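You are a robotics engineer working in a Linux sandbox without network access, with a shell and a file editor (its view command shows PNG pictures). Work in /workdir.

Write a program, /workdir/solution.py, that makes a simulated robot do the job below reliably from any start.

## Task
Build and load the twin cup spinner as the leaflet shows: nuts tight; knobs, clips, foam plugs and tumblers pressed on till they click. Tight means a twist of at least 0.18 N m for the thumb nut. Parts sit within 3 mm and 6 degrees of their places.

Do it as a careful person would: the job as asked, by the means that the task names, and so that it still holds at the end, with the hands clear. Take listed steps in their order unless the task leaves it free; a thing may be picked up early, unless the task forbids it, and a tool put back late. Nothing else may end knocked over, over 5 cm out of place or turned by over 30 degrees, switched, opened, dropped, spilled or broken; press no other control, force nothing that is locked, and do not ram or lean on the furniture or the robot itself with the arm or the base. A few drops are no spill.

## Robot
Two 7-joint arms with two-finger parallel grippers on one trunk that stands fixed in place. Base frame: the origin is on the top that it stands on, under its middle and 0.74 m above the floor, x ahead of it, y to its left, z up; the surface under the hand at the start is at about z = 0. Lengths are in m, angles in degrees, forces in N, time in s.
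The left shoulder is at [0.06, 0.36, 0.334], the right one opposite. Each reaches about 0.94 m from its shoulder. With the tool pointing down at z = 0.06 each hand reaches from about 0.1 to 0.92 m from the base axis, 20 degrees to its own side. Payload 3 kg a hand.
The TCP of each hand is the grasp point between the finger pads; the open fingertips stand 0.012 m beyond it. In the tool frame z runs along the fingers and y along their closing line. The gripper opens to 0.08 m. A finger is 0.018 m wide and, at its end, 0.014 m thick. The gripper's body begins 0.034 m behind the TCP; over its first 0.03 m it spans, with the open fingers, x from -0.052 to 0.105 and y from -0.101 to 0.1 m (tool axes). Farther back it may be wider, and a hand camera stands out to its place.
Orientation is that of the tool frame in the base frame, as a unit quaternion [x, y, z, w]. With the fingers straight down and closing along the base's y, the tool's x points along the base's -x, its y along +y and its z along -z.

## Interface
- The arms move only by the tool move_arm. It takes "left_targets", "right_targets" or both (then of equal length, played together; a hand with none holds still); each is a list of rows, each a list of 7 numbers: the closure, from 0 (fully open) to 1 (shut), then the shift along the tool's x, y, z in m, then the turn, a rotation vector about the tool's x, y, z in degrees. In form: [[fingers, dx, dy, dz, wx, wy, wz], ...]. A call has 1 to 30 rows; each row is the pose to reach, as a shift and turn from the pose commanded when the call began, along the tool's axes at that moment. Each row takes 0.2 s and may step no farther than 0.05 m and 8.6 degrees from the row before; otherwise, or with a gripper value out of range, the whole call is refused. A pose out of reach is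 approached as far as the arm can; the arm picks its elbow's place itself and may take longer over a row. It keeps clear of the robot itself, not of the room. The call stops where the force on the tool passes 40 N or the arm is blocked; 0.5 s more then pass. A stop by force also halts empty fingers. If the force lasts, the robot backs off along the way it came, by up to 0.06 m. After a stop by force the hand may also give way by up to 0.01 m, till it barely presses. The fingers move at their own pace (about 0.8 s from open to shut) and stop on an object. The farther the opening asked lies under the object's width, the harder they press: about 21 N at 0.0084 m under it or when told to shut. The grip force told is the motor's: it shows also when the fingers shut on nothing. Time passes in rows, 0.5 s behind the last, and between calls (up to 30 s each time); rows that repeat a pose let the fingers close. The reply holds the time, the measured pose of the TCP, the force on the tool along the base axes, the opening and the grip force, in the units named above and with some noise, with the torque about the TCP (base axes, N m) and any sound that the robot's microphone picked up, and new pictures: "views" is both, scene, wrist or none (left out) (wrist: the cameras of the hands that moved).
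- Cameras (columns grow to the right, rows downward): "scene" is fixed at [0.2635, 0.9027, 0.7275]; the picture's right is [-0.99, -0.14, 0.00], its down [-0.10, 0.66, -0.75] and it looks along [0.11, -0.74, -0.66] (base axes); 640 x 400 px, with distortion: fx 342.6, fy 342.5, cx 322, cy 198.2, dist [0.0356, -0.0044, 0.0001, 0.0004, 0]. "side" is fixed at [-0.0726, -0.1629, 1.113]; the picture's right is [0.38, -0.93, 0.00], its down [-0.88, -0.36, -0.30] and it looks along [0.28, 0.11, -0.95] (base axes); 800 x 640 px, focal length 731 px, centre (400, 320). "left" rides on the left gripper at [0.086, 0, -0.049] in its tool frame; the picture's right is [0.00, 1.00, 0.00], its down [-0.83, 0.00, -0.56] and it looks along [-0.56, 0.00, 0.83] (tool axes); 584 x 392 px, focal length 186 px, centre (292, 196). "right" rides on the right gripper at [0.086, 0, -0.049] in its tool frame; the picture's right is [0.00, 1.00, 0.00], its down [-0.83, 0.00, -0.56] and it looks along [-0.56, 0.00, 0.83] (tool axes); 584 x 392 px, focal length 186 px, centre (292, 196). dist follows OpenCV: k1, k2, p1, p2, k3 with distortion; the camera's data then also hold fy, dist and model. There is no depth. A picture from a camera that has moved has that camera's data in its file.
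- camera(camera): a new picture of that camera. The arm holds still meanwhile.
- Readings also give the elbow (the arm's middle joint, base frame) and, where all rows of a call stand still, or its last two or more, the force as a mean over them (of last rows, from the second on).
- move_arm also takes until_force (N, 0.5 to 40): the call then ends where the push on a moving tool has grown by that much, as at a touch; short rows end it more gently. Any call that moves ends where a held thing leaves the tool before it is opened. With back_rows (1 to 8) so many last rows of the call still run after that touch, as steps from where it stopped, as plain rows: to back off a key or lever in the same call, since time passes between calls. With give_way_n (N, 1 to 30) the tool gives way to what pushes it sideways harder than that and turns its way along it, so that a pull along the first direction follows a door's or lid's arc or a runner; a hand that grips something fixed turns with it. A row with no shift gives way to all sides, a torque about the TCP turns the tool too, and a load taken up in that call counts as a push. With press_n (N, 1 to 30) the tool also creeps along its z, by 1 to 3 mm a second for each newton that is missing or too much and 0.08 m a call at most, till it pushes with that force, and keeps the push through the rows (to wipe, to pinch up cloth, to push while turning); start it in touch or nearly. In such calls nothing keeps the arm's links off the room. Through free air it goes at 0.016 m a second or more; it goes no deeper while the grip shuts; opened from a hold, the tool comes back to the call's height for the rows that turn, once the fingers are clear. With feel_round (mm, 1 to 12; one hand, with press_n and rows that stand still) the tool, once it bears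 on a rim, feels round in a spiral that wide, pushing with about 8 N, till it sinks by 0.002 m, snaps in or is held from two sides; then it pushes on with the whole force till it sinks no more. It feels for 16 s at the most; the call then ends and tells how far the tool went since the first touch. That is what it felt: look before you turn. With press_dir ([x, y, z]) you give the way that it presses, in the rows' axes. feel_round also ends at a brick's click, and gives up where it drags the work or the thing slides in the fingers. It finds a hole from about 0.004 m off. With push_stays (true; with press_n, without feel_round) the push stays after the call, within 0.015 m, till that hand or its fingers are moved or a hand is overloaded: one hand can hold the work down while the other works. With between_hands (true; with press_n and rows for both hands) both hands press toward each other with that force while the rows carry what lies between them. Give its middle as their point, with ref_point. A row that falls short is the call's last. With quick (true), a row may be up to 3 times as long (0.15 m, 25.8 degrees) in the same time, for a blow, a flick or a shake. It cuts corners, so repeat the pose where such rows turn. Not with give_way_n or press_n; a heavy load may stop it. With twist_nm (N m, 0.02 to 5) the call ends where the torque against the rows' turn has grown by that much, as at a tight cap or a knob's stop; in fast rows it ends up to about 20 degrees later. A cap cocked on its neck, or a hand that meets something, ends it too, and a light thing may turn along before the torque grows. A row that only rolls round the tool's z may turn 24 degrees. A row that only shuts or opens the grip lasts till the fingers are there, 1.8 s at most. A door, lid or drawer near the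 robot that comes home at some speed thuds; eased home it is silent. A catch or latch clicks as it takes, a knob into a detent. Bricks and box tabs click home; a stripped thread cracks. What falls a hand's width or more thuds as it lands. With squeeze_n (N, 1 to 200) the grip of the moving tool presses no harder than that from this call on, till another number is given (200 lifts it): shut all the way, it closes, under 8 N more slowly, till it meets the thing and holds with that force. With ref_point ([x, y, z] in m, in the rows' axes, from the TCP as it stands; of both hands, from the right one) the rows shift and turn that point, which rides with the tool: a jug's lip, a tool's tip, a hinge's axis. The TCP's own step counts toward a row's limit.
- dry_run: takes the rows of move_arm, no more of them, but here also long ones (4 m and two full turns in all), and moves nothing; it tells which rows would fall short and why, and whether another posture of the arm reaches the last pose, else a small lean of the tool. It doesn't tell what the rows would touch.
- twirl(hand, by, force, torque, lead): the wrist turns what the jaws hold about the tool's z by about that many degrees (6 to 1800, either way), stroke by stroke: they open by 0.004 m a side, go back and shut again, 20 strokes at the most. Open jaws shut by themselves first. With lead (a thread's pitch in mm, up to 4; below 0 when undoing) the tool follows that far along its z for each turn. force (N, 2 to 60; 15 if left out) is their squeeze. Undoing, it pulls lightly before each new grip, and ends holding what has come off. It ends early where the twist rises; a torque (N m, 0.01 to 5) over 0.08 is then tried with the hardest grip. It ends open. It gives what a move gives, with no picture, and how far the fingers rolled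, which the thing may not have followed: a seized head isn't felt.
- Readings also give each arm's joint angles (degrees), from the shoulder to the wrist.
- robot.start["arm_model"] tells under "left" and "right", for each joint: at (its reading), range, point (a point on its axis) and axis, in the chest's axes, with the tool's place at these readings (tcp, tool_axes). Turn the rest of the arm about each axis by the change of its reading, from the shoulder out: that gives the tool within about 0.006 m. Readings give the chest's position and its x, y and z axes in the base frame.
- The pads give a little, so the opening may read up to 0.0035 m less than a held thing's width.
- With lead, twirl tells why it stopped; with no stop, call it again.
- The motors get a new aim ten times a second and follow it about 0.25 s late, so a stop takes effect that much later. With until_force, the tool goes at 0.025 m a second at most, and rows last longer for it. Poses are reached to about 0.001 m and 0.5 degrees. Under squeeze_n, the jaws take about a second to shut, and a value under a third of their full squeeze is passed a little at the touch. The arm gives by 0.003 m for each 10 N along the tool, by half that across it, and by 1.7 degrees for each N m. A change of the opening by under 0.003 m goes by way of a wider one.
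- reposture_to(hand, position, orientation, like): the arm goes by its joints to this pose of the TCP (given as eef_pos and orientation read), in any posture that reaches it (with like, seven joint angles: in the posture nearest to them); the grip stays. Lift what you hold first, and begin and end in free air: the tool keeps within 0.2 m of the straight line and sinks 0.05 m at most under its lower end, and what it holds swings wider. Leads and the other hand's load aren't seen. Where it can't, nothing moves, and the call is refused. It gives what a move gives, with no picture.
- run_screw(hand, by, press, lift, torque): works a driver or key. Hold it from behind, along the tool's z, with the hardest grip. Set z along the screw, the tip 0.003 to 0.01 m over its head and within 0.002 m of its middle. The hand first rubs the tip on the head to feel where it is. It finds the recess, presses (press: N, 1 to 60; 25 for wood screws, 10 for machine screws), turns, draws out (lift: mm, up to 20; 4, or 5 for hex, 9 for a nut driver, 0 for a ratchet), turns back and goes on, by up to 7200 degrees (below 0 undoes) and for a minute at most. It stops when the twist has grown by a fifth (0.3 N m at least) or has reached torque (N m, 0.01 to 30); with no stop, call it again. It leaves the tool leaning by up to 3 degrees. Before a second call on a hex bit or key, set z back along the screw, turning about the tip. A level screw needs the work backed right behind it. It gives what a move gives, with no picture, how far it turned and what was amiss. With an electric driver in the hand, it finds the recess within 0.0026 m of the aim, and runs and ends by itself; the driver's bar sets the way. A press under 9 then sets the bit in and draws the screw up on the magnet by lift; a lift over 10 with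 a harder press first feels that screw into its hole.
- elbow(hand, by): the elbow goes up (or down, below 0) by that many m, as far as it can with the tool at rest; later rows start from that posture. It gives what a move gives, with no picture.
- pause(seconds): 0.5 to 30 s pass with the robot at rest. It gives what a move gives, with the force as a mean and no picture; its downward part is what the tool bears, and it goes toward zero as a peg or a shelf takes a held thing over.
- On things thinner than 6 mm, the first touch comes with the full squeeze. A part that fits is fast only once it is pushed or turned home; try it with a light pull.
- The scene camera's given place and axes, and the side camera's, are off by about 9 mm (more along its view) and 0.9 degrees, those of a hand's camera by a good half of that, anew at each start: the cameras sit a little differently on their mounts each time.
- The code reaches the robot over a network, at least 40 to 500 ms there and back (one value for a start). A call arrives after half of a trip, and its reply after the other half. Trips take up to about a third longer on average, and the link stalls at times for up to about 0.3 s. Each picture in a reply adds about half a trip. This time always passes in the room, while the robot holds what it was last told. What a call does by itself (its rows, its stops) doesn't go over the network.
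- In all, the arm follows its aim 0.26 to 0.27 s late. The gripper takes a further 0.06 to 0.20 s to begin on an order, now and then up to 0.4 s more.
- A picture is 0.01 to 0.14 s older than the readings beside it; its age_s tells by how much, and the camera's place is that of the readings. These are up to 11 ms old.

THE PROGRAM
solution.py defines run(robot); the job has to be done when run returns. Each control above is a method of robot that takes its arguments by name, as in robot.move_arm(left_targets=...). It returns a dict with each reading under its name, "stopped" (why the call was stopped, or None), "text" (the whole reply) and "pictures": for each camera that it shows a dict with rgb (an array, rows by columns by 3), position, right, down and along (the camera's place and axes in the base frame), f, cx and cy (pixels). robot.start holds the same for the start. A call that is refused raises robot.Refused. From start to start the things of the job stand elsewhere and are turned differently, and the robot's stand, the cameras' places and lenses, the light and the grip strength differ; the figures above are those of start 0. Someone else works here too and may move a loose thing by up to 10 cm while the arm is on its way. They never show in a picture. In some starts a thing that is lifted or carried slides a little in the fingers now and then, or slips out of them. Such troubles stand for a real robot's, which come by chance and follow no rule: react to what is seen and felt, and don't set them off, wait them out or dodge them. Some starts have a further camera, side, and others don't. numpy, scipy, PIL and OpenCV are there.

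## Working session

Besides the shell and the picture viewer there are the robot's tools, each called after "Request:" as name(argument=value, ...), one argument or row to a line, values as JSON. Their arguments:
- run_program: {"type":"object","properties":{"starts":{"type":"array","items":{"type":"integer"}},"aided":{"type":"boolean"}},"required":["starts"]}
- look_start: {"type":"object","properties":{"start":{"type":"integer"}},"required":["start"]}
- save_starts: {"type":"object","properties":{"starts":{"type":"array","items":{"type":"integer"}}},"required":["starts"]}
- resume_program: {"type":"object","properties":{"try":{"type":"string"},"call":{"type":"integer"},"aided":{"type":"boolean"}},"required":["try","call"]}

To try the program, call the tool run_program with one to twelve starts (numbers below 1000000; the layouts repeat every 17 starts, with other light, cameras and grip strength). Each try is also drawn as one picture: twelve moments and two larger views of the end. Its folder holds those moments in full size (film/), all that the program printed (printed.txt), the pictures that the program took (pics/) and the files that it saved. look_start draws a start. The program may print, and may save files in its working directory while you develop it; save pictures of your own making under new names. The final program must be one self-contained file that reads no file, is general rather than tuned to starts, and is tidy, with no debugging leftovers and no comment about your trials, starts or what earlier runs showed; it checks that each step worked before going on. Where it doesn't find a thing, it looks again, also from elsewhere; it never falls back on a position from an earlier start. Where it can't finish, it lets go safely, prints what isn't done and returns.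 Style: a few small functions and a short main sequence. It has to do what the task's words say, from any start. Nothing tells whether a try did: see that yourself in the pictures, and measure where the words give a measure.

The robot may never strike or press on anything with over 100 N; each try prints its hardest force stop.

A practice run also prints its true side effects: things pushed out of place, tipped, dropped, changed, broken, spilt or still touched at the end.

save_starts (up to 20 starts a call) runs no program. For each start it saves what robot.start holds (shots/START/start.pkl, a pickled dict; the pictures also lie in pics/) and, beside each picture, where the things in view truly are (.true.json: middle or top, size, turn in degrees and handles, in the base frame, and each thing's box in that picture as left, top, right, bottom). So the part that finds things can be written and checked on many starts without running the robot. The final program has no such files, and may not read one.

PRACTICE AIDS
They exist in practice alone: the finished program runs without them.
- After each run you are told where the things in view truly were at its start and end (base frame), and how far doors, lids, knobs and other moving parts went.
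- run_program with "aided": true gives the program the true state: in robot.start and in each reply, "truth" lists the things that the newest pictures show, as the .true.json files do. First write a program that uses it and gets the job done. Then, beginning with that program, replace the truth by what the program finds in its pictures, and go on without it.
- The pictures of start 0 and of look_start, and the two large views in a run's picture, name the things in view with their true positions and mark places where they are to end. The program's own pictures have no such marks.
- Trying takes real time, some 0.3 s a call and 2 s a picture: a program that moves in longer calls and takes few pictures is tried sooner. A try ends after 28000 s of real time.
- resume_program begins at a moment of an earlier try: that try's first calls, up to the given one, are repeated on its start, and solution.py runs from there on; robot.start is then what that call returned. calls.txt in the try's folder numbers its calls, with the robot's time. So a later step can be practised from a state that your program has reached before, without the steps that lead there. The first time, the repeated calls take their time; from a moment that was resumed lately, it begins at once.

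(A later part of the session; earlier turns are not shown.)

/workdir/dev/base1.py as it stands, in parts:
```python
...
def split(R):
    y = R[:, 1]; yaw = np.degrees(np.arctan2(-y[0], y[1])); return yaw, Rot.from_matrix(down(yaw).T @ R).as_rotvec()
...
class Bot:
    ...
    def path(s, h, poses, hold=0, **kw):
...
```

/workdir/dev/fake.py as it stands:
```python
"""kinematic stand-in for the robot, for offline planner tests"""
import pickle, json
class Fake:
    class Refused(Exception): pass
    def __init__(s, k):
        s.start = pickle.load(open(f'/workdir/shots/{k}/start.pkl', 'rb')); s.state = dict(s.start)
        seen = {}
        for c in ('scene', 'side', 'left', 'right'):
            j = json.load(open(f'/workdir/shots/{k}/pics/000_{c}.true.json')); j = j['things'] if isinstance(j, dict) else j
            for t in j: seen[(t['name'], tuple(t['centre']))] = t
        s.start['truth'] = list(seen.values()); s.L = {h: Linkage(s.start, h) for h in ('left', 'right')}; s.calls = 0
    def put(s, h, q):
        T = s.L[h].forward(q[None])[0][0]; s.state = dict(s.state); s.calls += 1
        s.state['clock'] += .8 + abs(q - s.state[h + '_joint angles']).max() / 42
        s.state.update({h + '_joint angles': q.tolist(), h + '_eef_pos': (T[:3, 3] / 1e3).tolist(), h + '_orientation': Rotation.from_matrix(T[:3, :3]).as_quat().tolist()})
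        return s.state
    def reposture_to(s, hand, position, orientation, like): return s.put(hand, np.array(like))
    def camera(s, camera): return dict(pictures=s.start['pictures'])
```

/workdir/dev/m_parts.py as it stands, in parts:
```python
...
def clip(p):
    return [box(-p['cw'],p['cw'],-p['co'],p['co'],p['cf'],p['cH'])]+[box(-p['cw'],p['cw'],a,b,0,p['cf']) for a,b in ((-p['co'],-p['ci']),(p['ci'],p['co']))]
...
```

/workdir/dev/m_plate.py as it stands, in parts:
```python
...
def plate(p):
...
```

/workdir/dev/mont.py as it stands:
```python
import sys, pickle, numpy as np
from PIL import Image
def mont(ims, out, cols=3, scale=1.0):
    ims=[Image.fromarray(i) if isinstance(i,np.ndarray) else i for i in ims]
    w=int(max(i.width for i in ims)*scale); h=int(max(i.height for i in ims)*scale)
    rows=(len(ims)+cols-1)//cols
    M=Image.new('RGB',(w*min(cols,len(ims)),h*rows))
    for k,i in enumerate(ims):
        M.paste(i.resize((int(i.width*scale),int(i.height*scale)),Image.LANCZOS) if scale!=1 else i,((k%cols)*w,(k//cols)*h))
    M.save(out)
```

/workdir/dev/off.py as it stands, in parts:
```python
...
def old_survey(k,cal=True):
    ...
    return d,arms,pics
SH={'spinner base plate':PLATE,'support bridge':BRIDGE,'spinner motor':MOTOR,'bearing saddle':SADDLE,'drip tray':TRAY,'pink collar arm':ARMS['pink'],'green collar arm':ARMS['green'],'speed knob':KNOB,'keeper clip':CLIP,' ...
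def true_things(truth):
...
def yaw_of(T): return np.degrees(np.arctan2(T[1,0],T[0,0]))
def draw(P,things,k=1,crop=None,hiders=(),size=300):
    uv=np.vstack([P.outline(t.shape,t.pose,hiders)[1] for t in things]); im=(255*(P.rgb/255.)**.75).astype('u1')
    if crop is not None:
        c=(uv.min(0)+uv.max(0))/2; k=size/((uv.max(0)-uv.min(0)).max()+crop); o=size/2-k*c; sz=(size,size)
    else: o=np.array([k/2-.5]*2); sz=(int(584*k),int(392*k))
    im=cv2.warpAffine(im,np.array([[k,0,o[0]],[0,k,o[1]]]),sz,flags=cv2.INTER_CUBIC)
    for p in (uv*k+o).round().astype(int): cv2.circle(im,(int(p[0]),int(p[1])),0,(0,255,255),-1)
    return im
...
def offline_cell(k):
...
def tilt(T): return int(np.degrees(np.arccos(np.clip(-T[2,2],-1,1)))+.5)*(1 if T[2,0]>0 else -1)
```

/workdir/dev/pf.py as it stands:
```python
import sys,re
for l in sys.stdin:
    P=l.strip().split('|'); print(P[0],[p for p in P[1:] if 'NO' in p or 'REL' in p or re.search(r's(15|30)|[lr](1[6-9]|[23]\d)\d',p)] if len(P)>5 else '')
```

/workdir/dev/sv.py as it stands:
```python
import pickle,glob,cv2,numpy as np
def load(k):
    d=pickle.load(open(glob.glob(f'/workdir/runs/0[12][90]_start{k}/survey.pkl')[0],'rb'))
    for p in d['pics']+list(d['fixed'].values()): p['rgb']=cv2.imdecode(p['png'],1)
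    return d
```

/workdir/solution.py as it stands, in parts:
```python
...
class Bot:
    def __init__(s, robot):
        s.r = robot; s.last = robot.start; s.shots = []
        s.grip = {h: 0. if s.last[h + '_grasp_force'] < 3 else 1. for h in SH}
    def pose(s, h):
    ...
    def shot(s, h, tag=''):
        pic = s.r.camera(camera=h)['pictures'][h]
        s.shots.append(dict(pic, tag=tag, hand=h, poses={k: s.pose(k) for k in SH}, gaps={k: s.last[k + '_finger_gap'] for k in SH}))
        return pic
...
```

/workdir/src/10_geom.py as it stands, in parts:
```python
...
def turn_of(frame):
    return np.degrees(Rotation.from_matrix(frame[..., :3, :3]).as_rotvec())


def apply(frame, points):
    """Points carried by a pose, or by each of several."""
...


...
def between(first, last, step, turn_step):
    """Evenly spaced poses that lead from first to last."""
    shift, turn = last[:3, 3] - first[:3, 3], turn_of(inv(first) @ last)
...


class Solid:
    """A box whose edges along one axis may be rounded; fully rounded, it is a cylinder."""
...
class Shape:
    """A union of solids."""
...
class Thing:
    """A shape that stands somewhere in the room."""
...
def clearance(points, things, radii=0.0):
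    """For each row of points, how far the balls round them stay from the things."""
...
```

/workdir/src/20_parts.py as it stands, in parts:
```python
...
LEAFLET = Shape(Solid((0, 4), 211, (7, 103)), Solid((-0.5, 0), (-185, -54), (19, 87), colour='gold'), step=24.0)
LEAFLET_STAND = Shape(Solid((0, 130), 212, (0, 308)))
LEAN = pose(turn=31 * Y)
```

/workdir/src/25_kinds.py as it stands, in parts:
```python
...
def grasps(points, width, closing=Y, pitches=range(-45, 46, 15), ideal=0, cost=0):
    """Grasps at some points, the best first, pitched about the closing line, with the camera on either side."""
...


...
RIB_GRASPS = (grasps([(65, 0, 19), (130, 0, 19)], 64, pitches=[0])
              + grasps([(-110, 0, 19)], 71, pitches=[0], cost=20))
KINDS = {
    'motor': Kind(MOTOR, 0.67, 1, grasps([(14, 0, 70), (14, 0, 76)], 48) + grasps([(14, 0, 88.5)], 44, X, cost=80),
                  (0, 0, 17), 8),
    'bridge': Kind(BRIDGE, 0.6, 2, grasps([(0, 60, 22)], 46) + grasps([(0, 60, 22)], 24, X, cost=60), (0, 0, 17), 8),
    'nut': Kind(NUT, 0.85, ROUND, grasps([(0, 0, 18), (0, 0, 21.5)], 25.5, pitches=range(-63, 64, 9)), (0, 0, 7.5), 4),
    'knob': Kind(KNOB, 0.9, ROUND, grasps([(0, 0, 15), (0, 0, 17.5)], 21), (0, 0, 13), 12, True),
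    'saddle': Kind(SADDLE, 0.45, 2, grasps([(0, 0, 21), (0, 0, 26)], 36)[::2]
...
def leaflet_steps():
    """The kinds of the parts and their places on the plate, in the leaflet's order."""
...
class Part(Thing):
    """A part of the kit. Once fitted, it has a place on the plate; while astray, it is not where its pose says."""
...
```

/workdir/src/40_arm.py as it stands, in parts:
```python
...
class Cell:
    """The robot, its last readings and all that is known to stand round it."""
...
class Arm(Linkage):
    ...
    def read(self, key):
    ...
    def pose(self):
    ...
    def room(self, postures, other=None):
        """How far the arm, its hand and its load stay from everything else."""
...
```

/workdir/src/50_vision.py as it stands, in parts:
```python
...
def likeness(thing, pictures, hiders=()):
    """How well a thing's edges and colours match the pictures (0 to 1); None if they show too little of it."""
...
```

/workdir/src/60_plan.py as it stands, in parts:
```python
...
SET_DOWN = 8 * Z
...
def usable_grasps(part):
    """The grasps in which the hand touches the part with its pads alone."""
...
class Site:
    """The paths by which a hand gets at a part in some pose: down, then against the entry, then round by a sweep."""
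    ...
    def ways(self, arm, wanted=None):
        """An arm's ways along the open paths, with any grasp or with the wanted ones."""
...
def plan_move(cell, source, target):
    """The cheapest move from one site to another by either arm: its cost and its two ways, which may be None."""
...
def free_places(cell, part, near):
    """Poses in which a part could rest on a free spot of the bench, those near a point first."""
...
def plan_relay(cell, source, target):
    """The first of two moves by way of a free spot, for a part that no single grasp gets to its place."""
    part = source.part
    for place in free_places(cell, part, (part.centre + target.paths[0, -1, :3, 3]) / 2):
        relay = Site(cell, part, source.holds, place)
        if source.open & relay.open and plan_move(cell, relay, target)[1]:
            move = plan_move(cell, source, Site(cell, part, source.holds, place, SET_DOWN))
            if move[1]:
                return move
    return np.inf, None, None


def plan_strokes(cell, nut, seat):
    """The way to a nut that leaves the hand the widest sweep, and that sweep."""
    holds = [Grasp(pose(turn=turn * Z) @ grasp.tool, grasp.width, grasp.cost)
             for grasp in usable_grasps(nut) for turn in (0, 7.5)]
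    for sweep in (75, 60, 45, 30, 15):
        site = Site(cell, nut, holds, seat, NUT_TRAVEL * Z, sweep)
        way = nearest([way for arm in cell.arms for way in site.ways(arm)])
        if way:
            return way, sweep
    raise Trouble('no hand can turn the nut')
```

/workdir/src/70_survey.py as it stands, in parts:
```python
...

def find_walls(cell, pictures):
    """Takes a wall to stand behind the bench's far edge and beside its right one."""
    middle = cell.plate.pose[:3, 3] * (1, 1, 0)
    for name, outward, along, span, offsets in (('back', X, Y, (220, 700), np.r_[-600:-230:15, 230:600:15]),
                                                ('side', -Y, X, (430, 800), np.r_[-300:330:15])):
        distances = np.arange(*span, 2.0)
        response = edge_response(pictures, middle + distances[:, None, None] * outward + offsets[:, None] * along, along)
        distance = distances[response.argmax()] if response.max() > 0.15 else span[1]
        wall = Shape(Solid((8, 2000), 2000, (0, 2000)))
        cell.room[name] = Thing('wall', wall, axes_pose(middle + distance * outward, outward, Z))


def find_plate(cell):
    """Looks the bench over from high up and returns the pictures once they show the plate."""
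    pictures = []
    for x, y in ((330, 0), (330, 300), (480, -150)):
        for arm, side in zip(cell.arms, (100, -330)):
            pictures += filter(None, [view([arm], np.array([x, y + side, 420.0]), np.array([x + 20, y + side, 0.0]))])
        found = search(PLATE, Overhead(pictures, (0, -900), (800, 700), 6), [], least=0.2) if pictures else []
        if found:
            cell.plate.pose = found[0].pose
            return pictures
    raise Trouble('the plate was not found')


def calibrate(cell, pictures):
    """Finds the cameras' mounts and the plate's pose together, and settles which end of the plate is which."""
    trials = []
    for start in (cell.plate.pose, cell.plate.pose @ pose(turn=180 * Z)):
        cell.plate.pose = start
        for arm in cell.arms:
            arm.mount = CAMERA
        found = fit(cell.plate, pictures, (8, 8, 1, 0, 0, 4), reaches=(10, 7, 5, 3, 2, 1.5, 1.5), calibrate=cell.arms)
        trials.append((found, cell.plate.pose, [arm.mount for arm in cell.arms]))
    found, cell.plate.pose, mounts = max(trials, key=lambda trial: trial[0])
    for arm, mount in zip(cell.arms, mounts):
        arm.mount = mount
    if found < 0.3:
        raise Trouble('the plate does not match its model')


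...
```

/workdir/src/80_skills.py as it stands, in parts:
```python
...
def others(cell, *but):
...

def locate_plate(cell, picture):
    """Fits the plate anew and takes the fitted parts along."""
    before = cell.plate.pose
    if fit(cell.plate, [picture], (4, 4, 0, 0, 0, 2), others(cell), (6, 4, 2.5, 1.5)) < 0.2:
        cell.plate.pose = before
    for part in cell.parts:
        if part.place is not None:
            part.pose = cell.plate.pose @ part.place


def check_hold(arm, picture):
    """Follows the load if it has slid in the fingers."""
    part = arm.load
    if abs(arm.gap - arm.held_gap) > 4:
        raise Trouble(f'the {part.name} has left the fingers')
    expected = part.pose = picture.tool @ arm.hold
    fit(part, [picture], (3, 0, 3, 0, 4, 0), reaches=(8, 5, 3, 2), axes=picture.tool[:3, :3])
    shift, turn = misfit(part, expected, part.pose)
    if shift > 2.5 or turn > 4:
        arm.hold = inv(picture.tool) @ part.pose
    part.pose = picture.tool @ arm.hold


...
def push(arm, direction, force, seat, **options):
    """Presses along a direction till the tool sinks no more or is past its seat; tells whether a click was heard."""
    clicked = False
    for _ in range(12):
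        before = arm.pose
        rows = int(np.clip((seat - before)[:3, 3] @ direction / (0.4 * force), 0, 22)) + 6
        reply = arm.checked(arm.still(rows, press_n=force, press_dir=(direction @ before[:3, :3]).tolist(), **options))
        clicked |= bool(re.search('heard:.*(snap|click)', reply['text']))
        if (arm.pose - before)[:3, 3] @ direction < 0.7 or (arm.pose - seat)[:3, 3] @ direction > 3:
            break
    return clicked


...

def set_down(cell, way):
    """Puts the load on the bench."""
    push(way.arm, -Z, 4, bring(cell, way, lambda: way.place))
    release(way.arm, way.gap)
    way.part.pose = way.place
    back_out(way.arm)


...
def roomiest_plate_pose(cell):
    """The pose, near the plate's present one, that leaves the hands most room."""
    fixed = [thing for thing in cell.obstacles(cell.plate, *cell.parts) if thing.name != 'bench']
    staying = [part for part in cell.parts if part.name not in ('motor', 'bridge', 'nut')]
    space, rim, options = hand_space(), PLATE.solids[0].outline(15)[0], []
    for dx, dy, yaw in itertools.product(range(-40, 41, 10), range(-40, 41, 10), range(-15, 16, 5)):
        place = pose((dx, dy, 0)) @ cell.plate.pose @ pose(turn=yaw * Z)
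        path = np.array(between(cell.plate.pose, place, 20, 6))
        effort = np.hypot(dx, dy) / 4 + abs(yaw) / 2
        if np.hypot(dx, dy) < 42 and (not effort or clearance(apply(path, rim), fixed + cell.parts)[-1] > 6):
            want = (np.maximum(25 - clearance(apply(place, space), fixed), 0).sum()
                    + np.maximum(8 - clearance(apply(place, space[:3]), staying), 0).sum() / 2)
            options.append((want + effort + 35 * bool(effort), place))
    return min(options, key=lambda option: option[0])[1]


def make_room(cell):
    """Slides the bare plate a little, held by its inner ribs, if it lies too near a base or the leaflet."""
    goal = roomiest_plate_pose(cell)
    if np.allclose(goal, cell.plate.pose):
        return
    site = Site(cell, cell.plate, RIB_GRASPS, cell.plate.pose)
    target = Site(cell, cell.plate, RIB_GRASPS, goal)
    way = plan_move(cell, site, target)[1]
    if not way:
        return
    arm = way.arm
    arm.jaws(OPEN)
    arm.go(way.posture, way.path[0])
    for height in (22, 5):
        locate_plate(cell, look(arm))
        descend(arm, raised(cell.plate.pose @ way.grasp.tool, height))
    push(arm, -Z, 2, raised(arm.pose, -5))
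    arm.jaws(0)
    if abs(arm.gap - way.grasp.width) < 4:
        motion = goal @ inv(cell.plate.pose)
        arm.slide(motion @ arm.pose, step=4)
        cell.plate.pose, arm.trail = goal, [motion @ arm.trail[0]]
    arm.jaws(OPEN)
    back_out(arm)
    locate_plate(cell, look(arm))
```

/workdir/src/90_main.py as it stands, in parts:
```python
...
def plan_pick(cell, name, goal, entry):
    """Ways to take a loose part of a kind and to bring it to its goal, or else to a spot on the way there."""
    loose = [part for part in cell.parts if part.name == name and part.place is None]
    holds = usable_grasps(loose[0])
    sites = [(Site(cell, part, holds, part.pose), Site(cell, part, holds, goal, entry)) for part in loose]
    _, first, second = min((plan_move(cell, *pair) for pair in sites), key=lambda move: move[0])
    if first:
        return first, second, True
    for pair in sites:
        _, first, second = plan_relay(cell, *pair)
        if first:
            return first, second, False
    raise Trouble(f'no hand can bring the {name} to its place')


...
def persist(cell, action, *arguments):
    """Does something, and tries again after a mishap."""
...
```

View /workdir/v/a.png

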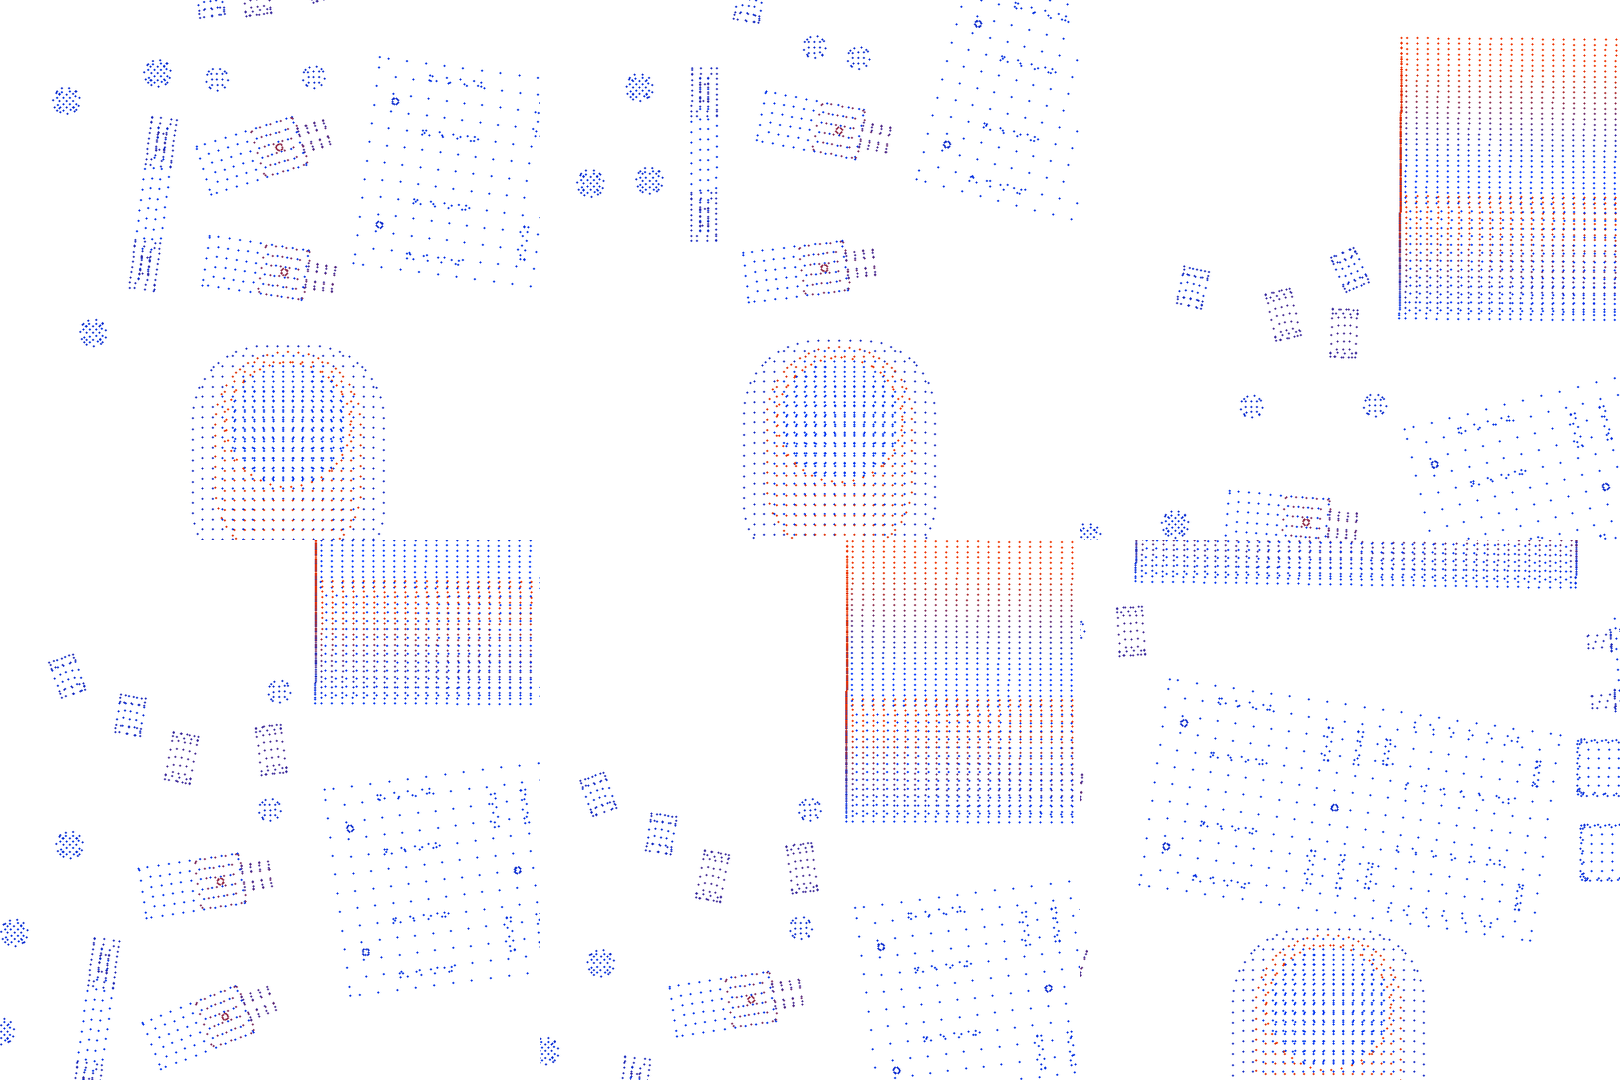

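```bash
cd /workdir; cat > /tmp/r1.py <<'EOF'
exec(open('/workdir/dev/off.py').read())
ims=[]
for k in (33,28):
    d,arms,pics=old_survey(k); cell=offline_cell(k); R=cell.room['leaflet']
    for p in pics:
        if p.arm.name=='left' and p.tag in (1,): ims.append(draw(p,[R],k=1.3))
    f=d['fixed']['scene']['rgb']; ims.append(cv2.resize((255*(f[60:260,130:430]/255.)**.7).astype('u1'),None,fx=2.53,fy=2.53,interpolation=cv2.INTER_CUBIC))
mont(ims,'/workdir/v/a.png',2)
EOF
OMP_NUM_THREADS=1 python /tmp/r1.py
```

```text
(no output)
```

View /workdir/v/a.png

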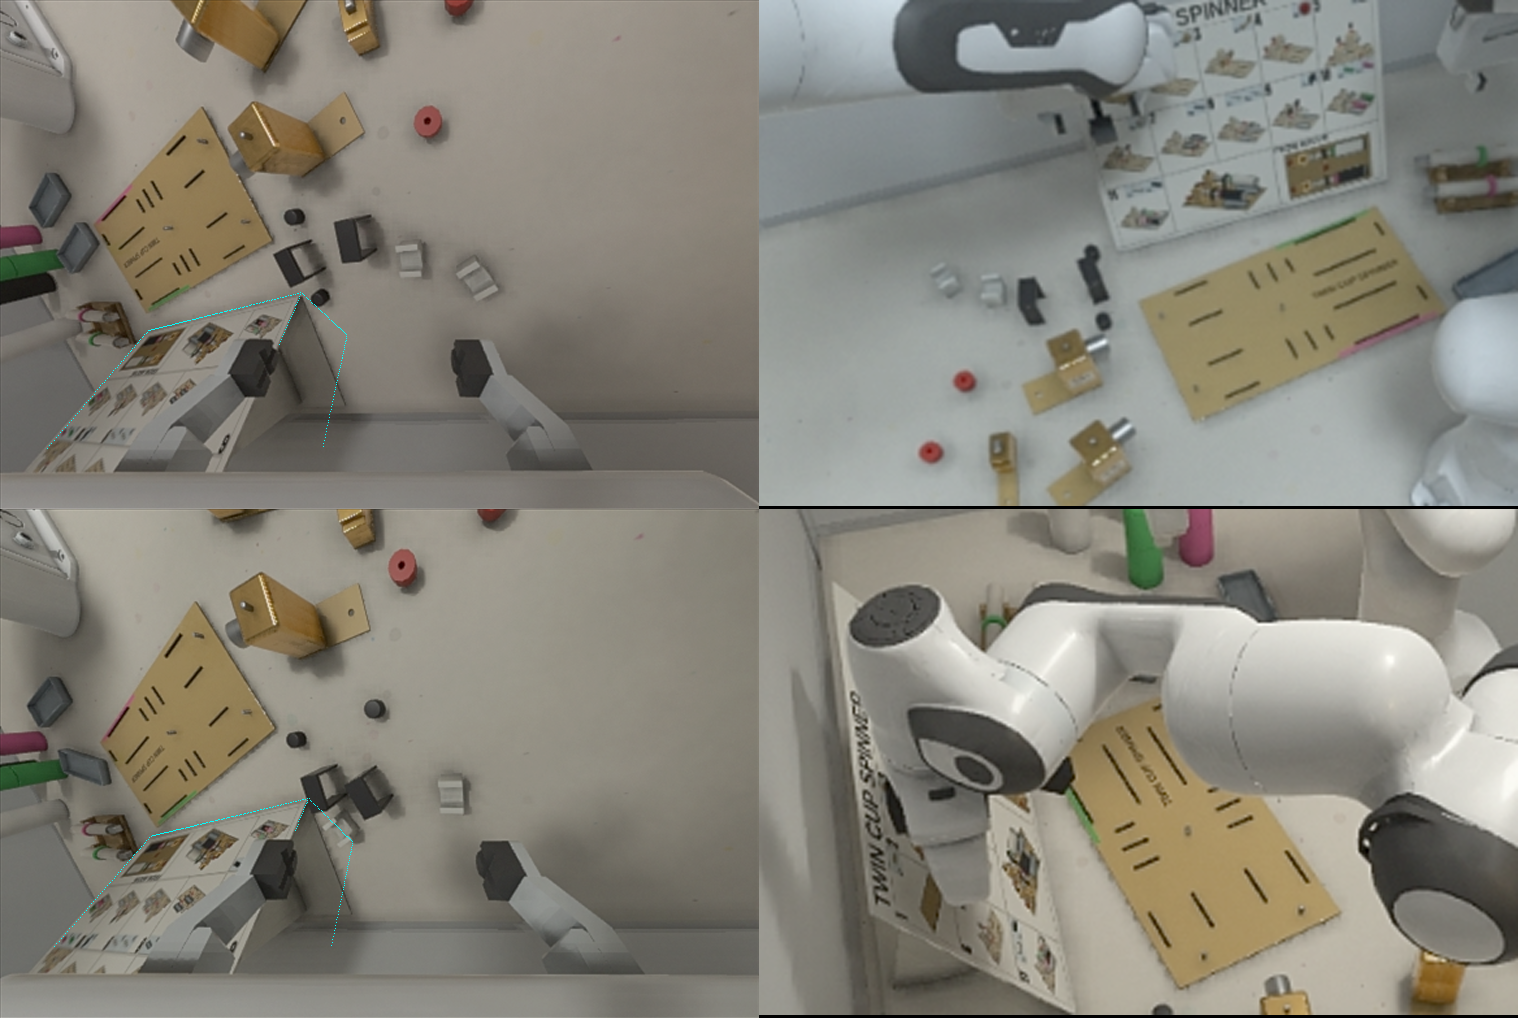

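```bash
cd /workdir; python - <<'EOF'
s=open('/workdir/src/20_parts.py').read()
s=s.replace("LEAFLET_STAND = Shape(Solid((0, 130), 212, (0, 308)))","LEAFLET_STAND = Shape(Solid((0, 12), 212, (0, 308)), Solid((0, 130), 170, (0, 308)))")
open('/workdir/src/20_parts.py','w').write(s)
s=open('/workdir/src/25_kinds.py').read()
s=s.replace("""grasps([(14, 0, 70), (14, 0, 76)], 48) + grasps([(14, 0, 88.5)], 44, X, cost=80),
                  (0, 0, 17), 8),""","""grasps([(14, 0, 70), (14, 0, 76)], 48)
                  + grasps([(14, y, z) for y, z in ((16, 33), (-16, 33), (22, 82), (-22, 82), (0, 88.5))], 44, X,
                           range(-75, 76, 15), cost=80), (0, 0, 17), 8),""")
s=s.replace("grasps([(0, 0, 15), (0, 0, 17.5)], 21)","grasps([(0, 0, 16), (0, 0, 19), (0, 0, 22)], 21)")
open('/workdir/src/25_kinds.py','w').write(s)
s=open('/workdir/src/80_skills.py').read()
s=s.replace("""            want = (np.maximum(25 - clearance(apply(place, space), fixed), 0).sum()
                    + np.maximum(8 - clearance(apply(place, space[:3]), staying), 0).sum() / 2)
""","""            want = np.r_[25 - clearance(apply(place, space), fixed), 8 - clearance(apply(place, space[6:9]), staying)]
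            want = (np.maximum(want, 0) ** 2).sum() / 20
""").replace("space[6:9]","space[[0, 1, 2, 6, 7, 8]]")
s=s.replace("(not effort or clearance(apply(path, rim), fixed + cell.parts)[-1] > 6)","(not effort or clearance(apply(place, rim)[None], fixed + cell.parts)[0] > 5)").replace("        path = np.array(between(cell.plate.pose, place, 20, 6))\n","")
open('/workdir/src/80_skills.py','w').write(s)
s=open('/workdir/src/60_plan.py').read()
s=s.replace('''def plan_strokes(''','''def plan_aside(cell, part):
    """A move that takes one of a part's loose neighbours out of the way."""
    loose = [other for other in cell.parts if other.place is None and 0 < norm(other.centre - part.centre) < 170]
    for other in sorted(loose, key=lambda other: norm(other.centre - part.centre) - other.shape.size[2]):
        source = Site(cell, other, usable_grasps(other), other.pose)
        for place in free_places(cell, other, other.centre) if source.open else ():
            if norm(place[:3, 3] - part.centre) > 180:
                move = plan_move(cell, source, Site(cell, other, source.holds, place, SET_DOWN))
                if move[1]:
                    return move
    return np.inf, None, None


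def plan_strokes(''')
open('/workdir/src/60_plan.py','w').write(s)
s=open('/workdir/src/90_main.py').read()
s=s.replace('''    for pair in sites:
        _, first, second = plan_relay(cell, *pair)
        if first:
''','''    detours = itertools.chain((plan_relay(cell, *pair) for pair in sites), (plan_aside(cell, part) for part in loose))
    for _, first, second in detours:
        if first:
''')
open('/workdir/src/90_main.py','w').write(s)
s=open('/workdir/src/60_plan.py').read()
s=s.replace('''    part = source.part
    for place in free_places(cell, part, (part.centre + target.paths[0, -1, :3, 3]) / 2):
''','''    part = source.part
    within_reach = all(any(site.ways(arm) for arm in cell.arms) for site in (source, target))
    for place in free_places(cell, part, (part.centre + target.seats[0, :3, 3]) / 2) if within_reach else ():
''')
open('/workdir/src/60_plan.py','w').write(s)
EOF
cat > dev/p1.py <<'EOF'
exec(open('/workdir/dev/off.py').read())
for k in eval(sys.argv[1]):
    cell=offline_cell(k); t0=time.time(); g=roomiest_plate_pose(cell); out=['%s %d'%((g-cell.plate.pose)[:2,3],yaw_of(inv(cell.plate.pose)@g))]
    if not np.allclose(g,cell.plate.pose): out[0]+=' '+str(plan_move(cell,Site(cell,cell.plate,RIB_GRASPS,cell.plate.pose),Site(cell,cell.plate,RIB_GRASPS,g))[0])[:3]
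    cell.plate.pose=g
    for name,place in leaflet_steps():
        goal=cell.plate.pose@place; entry=cell.plate.pose[:3,:3]@KINDS[name].entry; n=name.split()[-1][:3]
        for _ in range(4):
            try: a,b,final=plan_pick(cell,name,goal,entry)
            except Trouble: out.append(n+' NONE'); p=[p for p in cell.parts if p.name==name and p.place is None][0]; break
            p=a.part; p.pose=b.place; out.append('%s %s%d %d/%d%s'%(p.name.split()[-1][:3],a.arm.name[0],a.cost+b.cost,tilt(a.path[0]),tilt(b.path[0]),'' if final else ' REL'))
            if final: break
        p.pose=goal; p.place=place
        if name=='nut':
            try: w,s=plan_strokes(cell,p,pose(-6.7*Z)@goal); out[-1]+=' s%d %s%d %d'%(s,w.arm.name[0],w.cost,tilt(w.path[0]))
            except Trouble: out[-1]+=' NOSTROKE'
    print(k,round(time.time()-t0),'|'.join(out),flush=True)
EOF
export OMP_NUM_THREADS=1; (timeout 575 python dev/p1.py "[17,18,19,20,21,22,23,24]" > /tmp/o1 2>&1 &  timeout 575 python dev/p1.py "range(25,34)" > /tmp/o2 2>&1; wait); cat /tmp/o1 /tmp/o2 | python dev/pf.py
```

```text
17 65 [ 0. 20.] -4 -2. ['mot r195 -15/-15', 'nut l64 54/54 s30 l90 45']
18 42 [ 40. -10.] -14 -4. []
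19 39 [-20.   0.] 5 61. ['cli r27 -15/-15 REL']
20 37 [-30.   0.] 0 17. []
21 42 [0. 0.] 0 ['nut r16 27/27 s30 r44 27']
22 33 [0. 0.] -10 42. []
23 33 [ 40. -10.] 14 22. ['nut l21 36/36 s30 r50 36', 'nut r74 36/36 s15 l59 -9', 'arm r50 0/0 REL', 'cli r211 45/45']
24 37 [0. 0.] 9 -2. []
25 53 [-10.   0.] 4 66. ['sad l65 45/45 REL', 'arm r70 30/30 REL']
26 52 [0. 0.] 0 ['nut r17 36/36 s30 l42 -27']
27 38 [0. 0.] 0 []
28 38 [0. 0.] 0 ['cli r34 0/0 REL', 'cli l4 15/15 REL']
29 32 [-30.   0.] 4 68. []
30 33 [0. 0.] 0 ['cli r24 -15/-15 REL']
31 34 [0. 0.] 0 ['sad l36 0/0 REL', 'arm r132 15/15 REL']
32 30 [-20.   0.] -4 41. []
33 37 [0. 0.] 0 ['tra r87 15/15 REL']
```

```bash
cd /workdir; cat > dev/wrap.py <<'EOF'


# ================= development wrapper =================
import pickle, time, traceback, builtins, glob, resource
np.set_printoptions(precision=1, suppress=True, linewidth=200, legacy='1.25')
G = globals(); LOG = open('log.txt', 'w'); LOOKS = []; S = dict(calls=0, cell=None, step=0, troubles=[], truth=None)
def log(*a): builtins.print('%d %.0f' % (S['calls'], S['cell'].reading['clock'] if S['cell'] else 0), *a, file=LOG, flush=True)
def print(*a):
    log('PRINT', *a); S['troubles'].append('%d@%d ' % (S['step'], S['calls']) + ' '.join(map(str, a))[:150].replace('Trying again: the ', ''))
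class Proxy:
    def __init__(s, r): s.r = r; s.start = r.start; s.Refused = r.Refused
    def __getattr__(s, n):
        def f(**k):
            S['calls'] += 1; out = getattr(s.r, n)(**k); S['truth'] = out.get('truth') or S['truth']
            h = re.findall('heard:.*', out.get('text', ''))
            if h or out.get('stopped'): log('  ~', n, *h, str(out.get('stopped'))[:110])
            return out
        return f
def wrap(name, before=None, after=None):
    f = G[name]
    def g(*a, **k):
        c = before(*a, **k) if before else None
        try: out = f(*a, **k)
        except Trouble:
            if after and name in ('spot',): after(c, None, *a, **k)
            raise
        if after: after(c, out, *a, **k)
        return out
    G[name] = g
def dd(a, b): return '%s %s' % ((b - a)[:3, 3], turn_of(b @ inv(a)))
def tl(T): return int(round(np.degrees(np.arccos(np.clip(-T[2, 2], -1, 1))))) * (1 if T[2, 0] > 0 else -1)
def true_err(p):
    n = dict(arm='collar', plate='base plate').get(p.name.split()[-1], p.name.split()[-1]); c = p.centre
    t = [1000 * np.array(t['centre']) - c for t in S['truth'] or [] if n in t['name']]
    return 'true%s' % min(t, key=norm) if t and min(map(norm, t)) < 110 else ''
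def a_look(c, p, arm):
    cell = arm.cell; LOOKS.append(dict(call=S['calls'], arm=arm.name, tool=arm.pose, gap=arm.gap, mount=arm.mount, q=arm.posture, plate=cell.plate.pose, load=arm.load and arm.load.name, hold=arm.hold,
        parts=[(t.name, t.pose, t.place is not None, t.astray, t is arm.load) for t in cell.parts]))
wrap('look', None, a_look)
def a_spot(c, o, cell, part, pic):
    s = likeness(part, [pic], others(cell, part)); log('  spot', part.name, dd(c, part.pose), 'like', s and round(s, 2), true_err(part))
wrap('spot', lambda cell, part, *a: part.pose, a_spot)
wrap('locate_plate', lambda cell, *a: cell.plate.pose, lambda c, o, cell, *a: log('  plate', dd(c, cell.plate.pose), 'found %.2f' % S['found'], true_err(cell.plate)))
def a_fit(c, o, thing, *a, **k): S['found'] = o; S['fit'] = (c, thing.pose)
wrap('fit', lambda thing, *a, **k: thing.pose, a_fit)
def a_hold(c, o, arm, pic):
    a, b = S['fit']; R = pic.tool[:3, :3]; p = arm.load
    log('  hold', (apply(b, p.shape.centre) - apply(a, p.shape.centre))[0] @ R, turn_of(b @ inv(a)) @ R, 'found %.2f' % S['found'], 'gap %.1f' % arm.gap, 'CHANGED' if c is not arm.hold else '', true_err(p))
wrap('check_hold', lambda arm, pic: arm.hold, a_hold)
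def a_push(c, o, arm, d, f, seat, **k):
    e = (seat - arm.pose)[:3, 3]; R = S['cell'].plate.pose[:3, :3]
    log('  push', f, k or '', 'left %.1f' % (e @ d), 'side', (e - d * (e @ d)) @ R, 'F', arm.read('force') @ R, 'T', (100 * arm.read('torque') @ R).round(), 'CLICK' if o else '')
wrap('push', None, a_push)
def wy(w): return '%s %s cost %d tilt %d gap %d width %d at %s' % (w.part.name, w.arm.name, w.cost, tl(w.path[0]), w.gap, w.grasp.width, w.grasp.tool[:3, 3])
wrap('take', lambda cell, w: log('take', wy(w)), lambda c, o, cell, w: log('  taken gap %.1f' % w.arm.gap, 'grip', w.arm.read('grasp_force'), 'F', w.arm.read('force'), 'slid', (w.arm.hold @ w.grasp.tool)[:3, 3]))
wrap('mount', lambda cell, w, *a: log('mount', wy(w)), lambda c, o, cell, w, *a: log('  mounted'))
wrap('set_down', lambda cell, w: log('set_down', wy(w), w.place[:3, 3]))
wrap('plan_strokes', None, lambda c, o, *a: log('strokes', wy(o[0]), 'sweep', o[1]))
wrap('stroke', None, lambda c, o, arm, *a: LOG.write('[%.2f %.1f F%.0f]' % (o, arm.gap, norm(arm.read('force')))))
wrap('seek', lambda cell, p: log('seek', p.name, p.centre), lambda c, o, cell, p: log('  found', p.centre, turn_of(p.pose), true_err(p)))
wrap('find_walls', None, lambda c, o, cell, *a: log('walls', cell.room['back'].pose[0, 3].round(), cell.room['side'].pose[1, 3].round()))
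wrap('find_plate', None, lambda c, o, cell: log('plate', cell.plate.pose[:2, 3], turn_of(cell.plate.pose), true_err(cell.plate)))
wrap('calibrate', None, lambda c, o, cell, p: log('calibrated', len(p), cell.plate.pose[:3, 3], turn_of(cell.plate.pose), true_err(cell.plate), *[np.r_[(inv(CAMERA) @ a.mount)[:3, 3], turn_of(inv(CAMERA) @ a.mount)] for a in cell.arms]))
wrap('search', None, lambda c, o, shape, *a, **k: LOG.write('<%s %s>' % (next((n for n, v in KINDS.items() if v.shape is shape), ''), ' '.join('%.2f' % t.score for t in o))))
wrap('roomiest_plate_pose', None, lambda c, o, cell: log('room', dd(cell.plate.pose, o)))
def state(cell):
    return dict(calls=S['calls'], step=S['step'], clock=cell.reading['clock'], start={k: v for k, v in S['start'].items() if k not in ('pictures', 'truth')}, plate=cell.plate.pose,
        room={k: (t.name, t.pose) for k, t in cell.room.items()}, parts=[(p.name, p.pose, p.place, p.astray) for p in cell.parts], arms=[(a.mount, a.home, a.closure) for a in cell.arms])
def b_persist(cell, action, *a):
    if action.__name__ == 'install': S['step'] += 1
    pickle.dump(state(cell), open('state_%02d%s.pkl' % (S['step'], 't' if action.__name__ == 'tighten' else ''), 'wb')); pickle.dump(LOOKS, open('looks.pkl', 'wb'))
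    log('== step', S['step'], action.__name__, a[0] if a and isinstance(a[0], str) else '', 'cpu %.0f' % time.process_time())
    if S['step'] > STOP: raise KeyboardInterrupt
wrap('persist', b_persist)
def restore(cell, st):
    cell.plate.pose = st['plate']; shapes = dict(wall=Shape(Solid((8, 2000), 2000, (0, 2000))), leaflet=LEAFLET_STAND, rack=RACK)
    cell.room = {k: Thing(n, shapes[n], p) for k, (n, p) in st['room'].items()}; cell.parts = [Part(p[0]) for p in st['parts']]
    for p, (_, *v) in zip(cell.parts, st['parts']): p.pose, p.place, p.astray = v
    for a, v in zip(cell.arms, st['arms']): a.mount, a.home, a.closure = v
final_run = run
def run(robot):
    proxy = Proxy(robot); S['start'] = robot.start; init = Cell.__init__
    if RESUME:
        st = pickle.load(open('/workdir/runs/%s/state_%s.pkl' % RESUME, 'rb')); S['start'] = st['start']; proxy.start = {**st['start'], **robot.start}
        assert abs(robot.start['clock'] - st['clock']) < 3, (robot.start['clock'], st['clock'])
        skip = max(st['step'] - 1, 0); S['calls'], S['step'] = st['calls'], skip; steps = leaflet_steps()
        def resumed(cell):
            restore(cell, st); G['leaflet_steps'] = lambda: steps
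            if RESUME[1].endswith('t'):
                S['step'] += 1; persist(cell, tighten, min((p for p in cell.parts if p.place is not None), key=lambda p: norm((p.place - steps[skip][1])[:3, 3]))); del steps[0]
            del steps[:skip]
        G['survey'] = resumed; G['leaflet_steps'] = lambda: steps
        if st['step']: G['make_room'] = lambda cell: None
    def cell_init(s, r): init(s, r); S['cell'] = s
    Cell.__init__ = cell_init
    try: final_run(proxy)
    except KeyboardInterrupt: pass
    except Exception: log(traceback.format_exc()); builtins.print(traceback.format_exc()[-500:])
    pickle.dump(LOOKS, open('looks.pkl', 'wb'))
    builtins.print('step', S['step'], 'cpu %.0f' % time.process_time(), 'MB %d' % (resource.getrusage(0).ru_maxrss / 1e3), '|', ' | '.join(S['troubles'])[-700:])
EOF
cat > dev/build.sh <<'EOF'
#!/bin/bash
# build.sh [stop step] [run state]  -> dev solution.py ; build.sh final -> plain
cd /workdir; cat src/*.py > solution.py
if [ "$1" != final ]; then
  echo "STOP = ${1:-99}" >> solution.py
  if [ -n "$2" ]; then echo "RESUME = ('$2', '$3')" >> solution.py; python -c "
import pickle; s=pickle.load(open('runs/$2/state_$3.pkl','rb')); print('call', s['calls'], s['clock'])"; else echo "RESUME = None" >> solution.py; fi
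  cat dev/wrap.py >> solution.py
fi
python -m py_compile solution.py
EOF
chmod +x dev/build.sh; dev/build.sh 3
```

```text
(no output)
```

Request:
run_program(
  starts=[22,18,20],
  aided=true,
)

```text
start 22: the program ran to its end; ended at 235 s after 156 calls; force stops 1, the hardest at 40 N; side effects: none; picture: runs/022_start22/film.png
truly, at the start (base frame, m): spinner base plate middle [0.348, -0.414, 0.01], turned -76.0 degrees; support bridge middle [0.285, -0.008, 0.021], turned -80.0 degrees; spinner motor middle [0.184, -0.116, 0.048], turned -100.0 degrees; bearing saddle middle [0.428, -0.039, 0.015], turned -93.0 degrees; drip tray middle [0.146, -0.671, 0.008], turned -82.0 degrees; pink collar arm middle [0.413, -0.744, 0.027], turned 176.0 degrees; spinner motor middle [0.346, -0.119, 0.048], turned -93.0 degrees; bearing saddle middle [0.544, 0.03, 0.015], turned -91.0 degrees; drip tray middle [0.256, -0.715, 0.008], turned -109.0 degrees; green collar arm middle [0.471, -0.748, 0.027], turned -4.0 degrees; speed knob middle [0.438, -0.17, 0.009], turned -89.0 degrees; keeper clip middle [0.527, -0.166, 0.027], turned -61.0 degrees; pink foam plug middle [0.168, -0.873, 0.064], turned -57.0 degrees; black skinny tumbler middle [0.435, -0.974, 0.065], turned -112.0 degrees; speed knob middle [0.412, -0.099, 0.009], turned -78.0 degrees; keeper clip middle [0.514, -0.09, 0.027], turned -103.0 degrees
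truly, at the end (base frame, m): spinner base plate middle [0.348, -0.414, 0.01], turned -75.0 degrees; support bridge middle [0.285, -0.008, 0.021], turned -80.0 degrees; spinner motor middle [0.184, -0.116, 0.048], turned -100.0 degrees; bearing saddle middle [0.428, -0.039, 0.015], turned -93.0 degrees; drip tray middle [0.146, -0.671, 0.008], turned -82.0 degrees; pink collar arm middle [0.413, -0.744, 0.027], turned 176.0 degrees; spinner motor middle [0.3, -0.12, 0.048], turned 0.0 degrees; bearing saddle middle [0.544, 0.03, 0.015], turned -91.0 degrees; drip tray middle [0.256, -0.715, 0.008], turned -109.0 degrees; green collar arm middle [0.471, -0.748, 0.027], turned -4.0 degrees; speed knob middle [0.438, -0.17, 0.009], turned -89.0 degrees; keeper clip middle [0.527, -0.166, 0.027], turned -61.0 degrees; pink foam plug middle [0.168, -0.873, 0.064], turned -57.0 degrees; black skinny tumbler middle [0.435, -0.974, 0.065], turned -112.0 degrees; speed knob middle [0.412, -0.099, 0.009], turned -78.0 degrees; keeper clip middle [0.514, -0.09, 0.027], turned -103.0 degrees
step 1 cpu 36 MB 321 | 0@10 Looking from elsewhere: no free way for the left arm | 1@106 right hand met something | 1@113 right hand met something | 1@120 right hand met something | 1@127 right hand met something | 1@134 right hand met something | 1@141 Stopped: the right hand met something. Not done: motor, motor, bridge, nut, nut, nut, knob, knob, saddle, saddle, tray, tray, green arm, pink arm, cli

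start 18: the program ran to its end; ended at 208 s after 97 calls; force stops 2, the hardest at 40 N; side effects: none; picture: runs/022_start18/film.png
truly, at the start (base frame, m): spinner base plate middle [0.288, 0.081, 0.01], turned -76.0 degrees; support bridge middle [0.31, 0.501, 0.021], turned -86.0 degrees; spinner motor middle [0.218, 0.377, 0.048], turned -62.0 degrees; bearing saddle middle [0.469, 0.437, 0.015], turned -106.0 degrees; drip tray middle [0.183, -0.233, 0.008], turned -109.0 degrees; pink collar arm middle [0.446, -0.23, 0.027], turned -178.0 degrees; spinner motor middle [0.321, 0.4, 0.048], turned -89.0 degrees; bearing saddle middle [0.485, 0.504, 0.015], turned -115.0 degrees; drip tray middle [0.325, -0.227, 0.008], turned -80.0 degrees; green collar arm middle [0.504, -0.228, 0.027], turned 2.0 degrees; speed knob middle [0.482, 0.2, 0.009], turned -110.0 degrees; keeper clip middle [0.483, 0.313, 0.027], turned -87.0 degrees; pink foam plug middle [0.247, -0.373, 0.064], turned -128.0 degrees; black skinny tumbler middle [0.333, -0.444, 0.065], turned -108.0 degrees; speed knob middle [0.4, 0.394, 0.009], turned -102.0 degrees; keeper clip middle [0.513, 0.379, 0.027], turned -129.0 degrees
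truly, at the end (base frame, m): spinner base plate middle [0.291, 0.08, 0.01], turned -76.0 degrees; support bridge middle [0.31, 0.501, 0.021], turned -86.0 degrees; spinner motor middle [0.218, 0.377, 0.048], turned -62.0 degrees; bearing saddle middle [0.469, 0.437, 0.015], turned -106.0 degrees; drip tray middle [0.183, -0.233, 0.008], turned -109.0 degrees; pink collar arm middle [0.446, -0.23, 0.027], turned -178.0 degrees; spinner motor middle [0.321, 0.4, 0.048], turned -89.0 degrees; bearing saddle middle [0.485, 0.504, 0.015], turned -115.0 degrees; drip tray middle [0.325, -0.227, 0.008], turned -80.0 degrees; green collar arm middle [0.504, -0.228, 0.027], turned 2.0 degrees; speed knob middle [0.482, 0.2, 0.009], turned -110.0 degrees; keeper clip middle [0.483, 0.313, 0.027], turned -87.0 degrees; pink foam plug middle [0.247, -0.373, 0.064], turned -128.0 degrees; black skinny tumbler middle [0.333, -0.444, 0.065], turned -108.0 degrees; speed knob middle [0.4, 0.394, 0.009], turned -102.0 degrees; keeper clip middle [0.513, 0.379, 0.027], turned -129.0 degrees
step 1 cpu 37 MB 324 | stopped: stopped in row 5 (right hand): the force on the tool passed its limit at 40 N (the readings are from after the st | 1@85 Trying again: reposture_to was refused: it found no way there; nothing moved | 1@87 Trying again: reposture_to was refused: it found no way there; nothing moved | 1@89 Trying again: reposture_to was refused: it found no way there; nothing moved | 1@91 Trying again: reposture_to was refused: it found no way there; nothing moved | 1@93 Trying again: reposture_to was refused: it found no way there; nothing moved | 1@95 Stopped: reposture_to was refused: it found no way there; nothing moved. Not done: motor, motor, bridge, nut, nut, nut, knob, knob,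 saddle, saddle, tr

start 20: the program ran to its end; ended at 257 s after 150 calls; force stops 0; side effects: none; picture: runs/022_start20/film.png
truly, at the start (base frame, m): spinner base plate middle [0.371, -0.203, 0.01], turned -98.0 degrees; support bridge middle [0.277, 0.191, 0.021], turned -91.0 degrees; spinner motor middle [0.185, 0.054, 0.048], turned -109.0 degrees; bearing saddle middle [0.45, 0.175, 0.015], turned -90.0 degrees; drip tray middle [0.262, -0.502, 0.008], turned -96.0 degrees; pink collar arm middle [0.478, -0.553, 0.027], turned 159.0 degrees; spinner motor middle [0.329, 0.082, 0.048], turned -91.0 degrees; bearing saddle middle [0.56, 0.145, 0.015], turned -79.0 degrees; drip tray middle [0.356, -0.533, 0.008], turned -94.0 degrees; green collar arm middle [0.532, -0.573, 0.027], turned -21.0 degrees; speed knob middle [0.422, 0.027, 0.009], turned -87.0 degrees; keeper clip middle [0.478, 0.044, 0.027], turned -84.0 degrees; pink foam plug middle [0.208, -0.621, 0.064], turned -111.0 degrees; black skinny tumbler middle [0.318, -0.725, 0.065], turned -101.0 degrees; speed knob middle [0.413, 0.068, 0.009], turned -106.0 degrees; keeper clip middle [0.475, 0.094, 0.027], turned -84.0 degrees
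truly, at the end (base frame, m): spinner base plate middle [0.352, -0.204, 0.01], turned -95.0 degrees; support bridge middle [0.353, -0.19, 0.028], turned -95.0 degrees; spinner motor middle [0.422, -0.086, 0.055], turned -95.0 degrees; bearing saddle middle [0.45, 0.175, 0.015], turned -90.0 degrees; drip tray middle [0.262, -0.502, 0.008], turned -96.0 degrees; pink collar arm middle [0.478, -0.553, 0.027], turned 159.0 degrees; spinner motor middle [0.303, -0.075, 0.055], turned -95.0 degrees; bearing saddle middle [0.56, 0.145, 0.015], turned -79.0 degrees; drip tray middle [0.356, -0.533, 0.008], turned -94.0 degrees; green collar arm middle [0.532, -0.573, 0.027], turned -21.0 degrees; speed knob middle [0.422, 0.027, 0.009], turned -87.0 degrees; keeper clip middle [0.478, 0.044, 0.027], turned -84.0 degrees; pink foam plug middle [0.208, -0.621, 0.064], turned -111.0 degrees; black skinny tumbler middle [0.318, -0.725, 0.065], turned -101.0 degrees; speed knob middle [0.413, 0.068, 0.009], turned -106.0 degrees; keeper clip middle [0.475, 0.094, 0.027], turned -84.0 degrees
step 4 cpu 37 MB 319 | 0@64 right arm fell short
```

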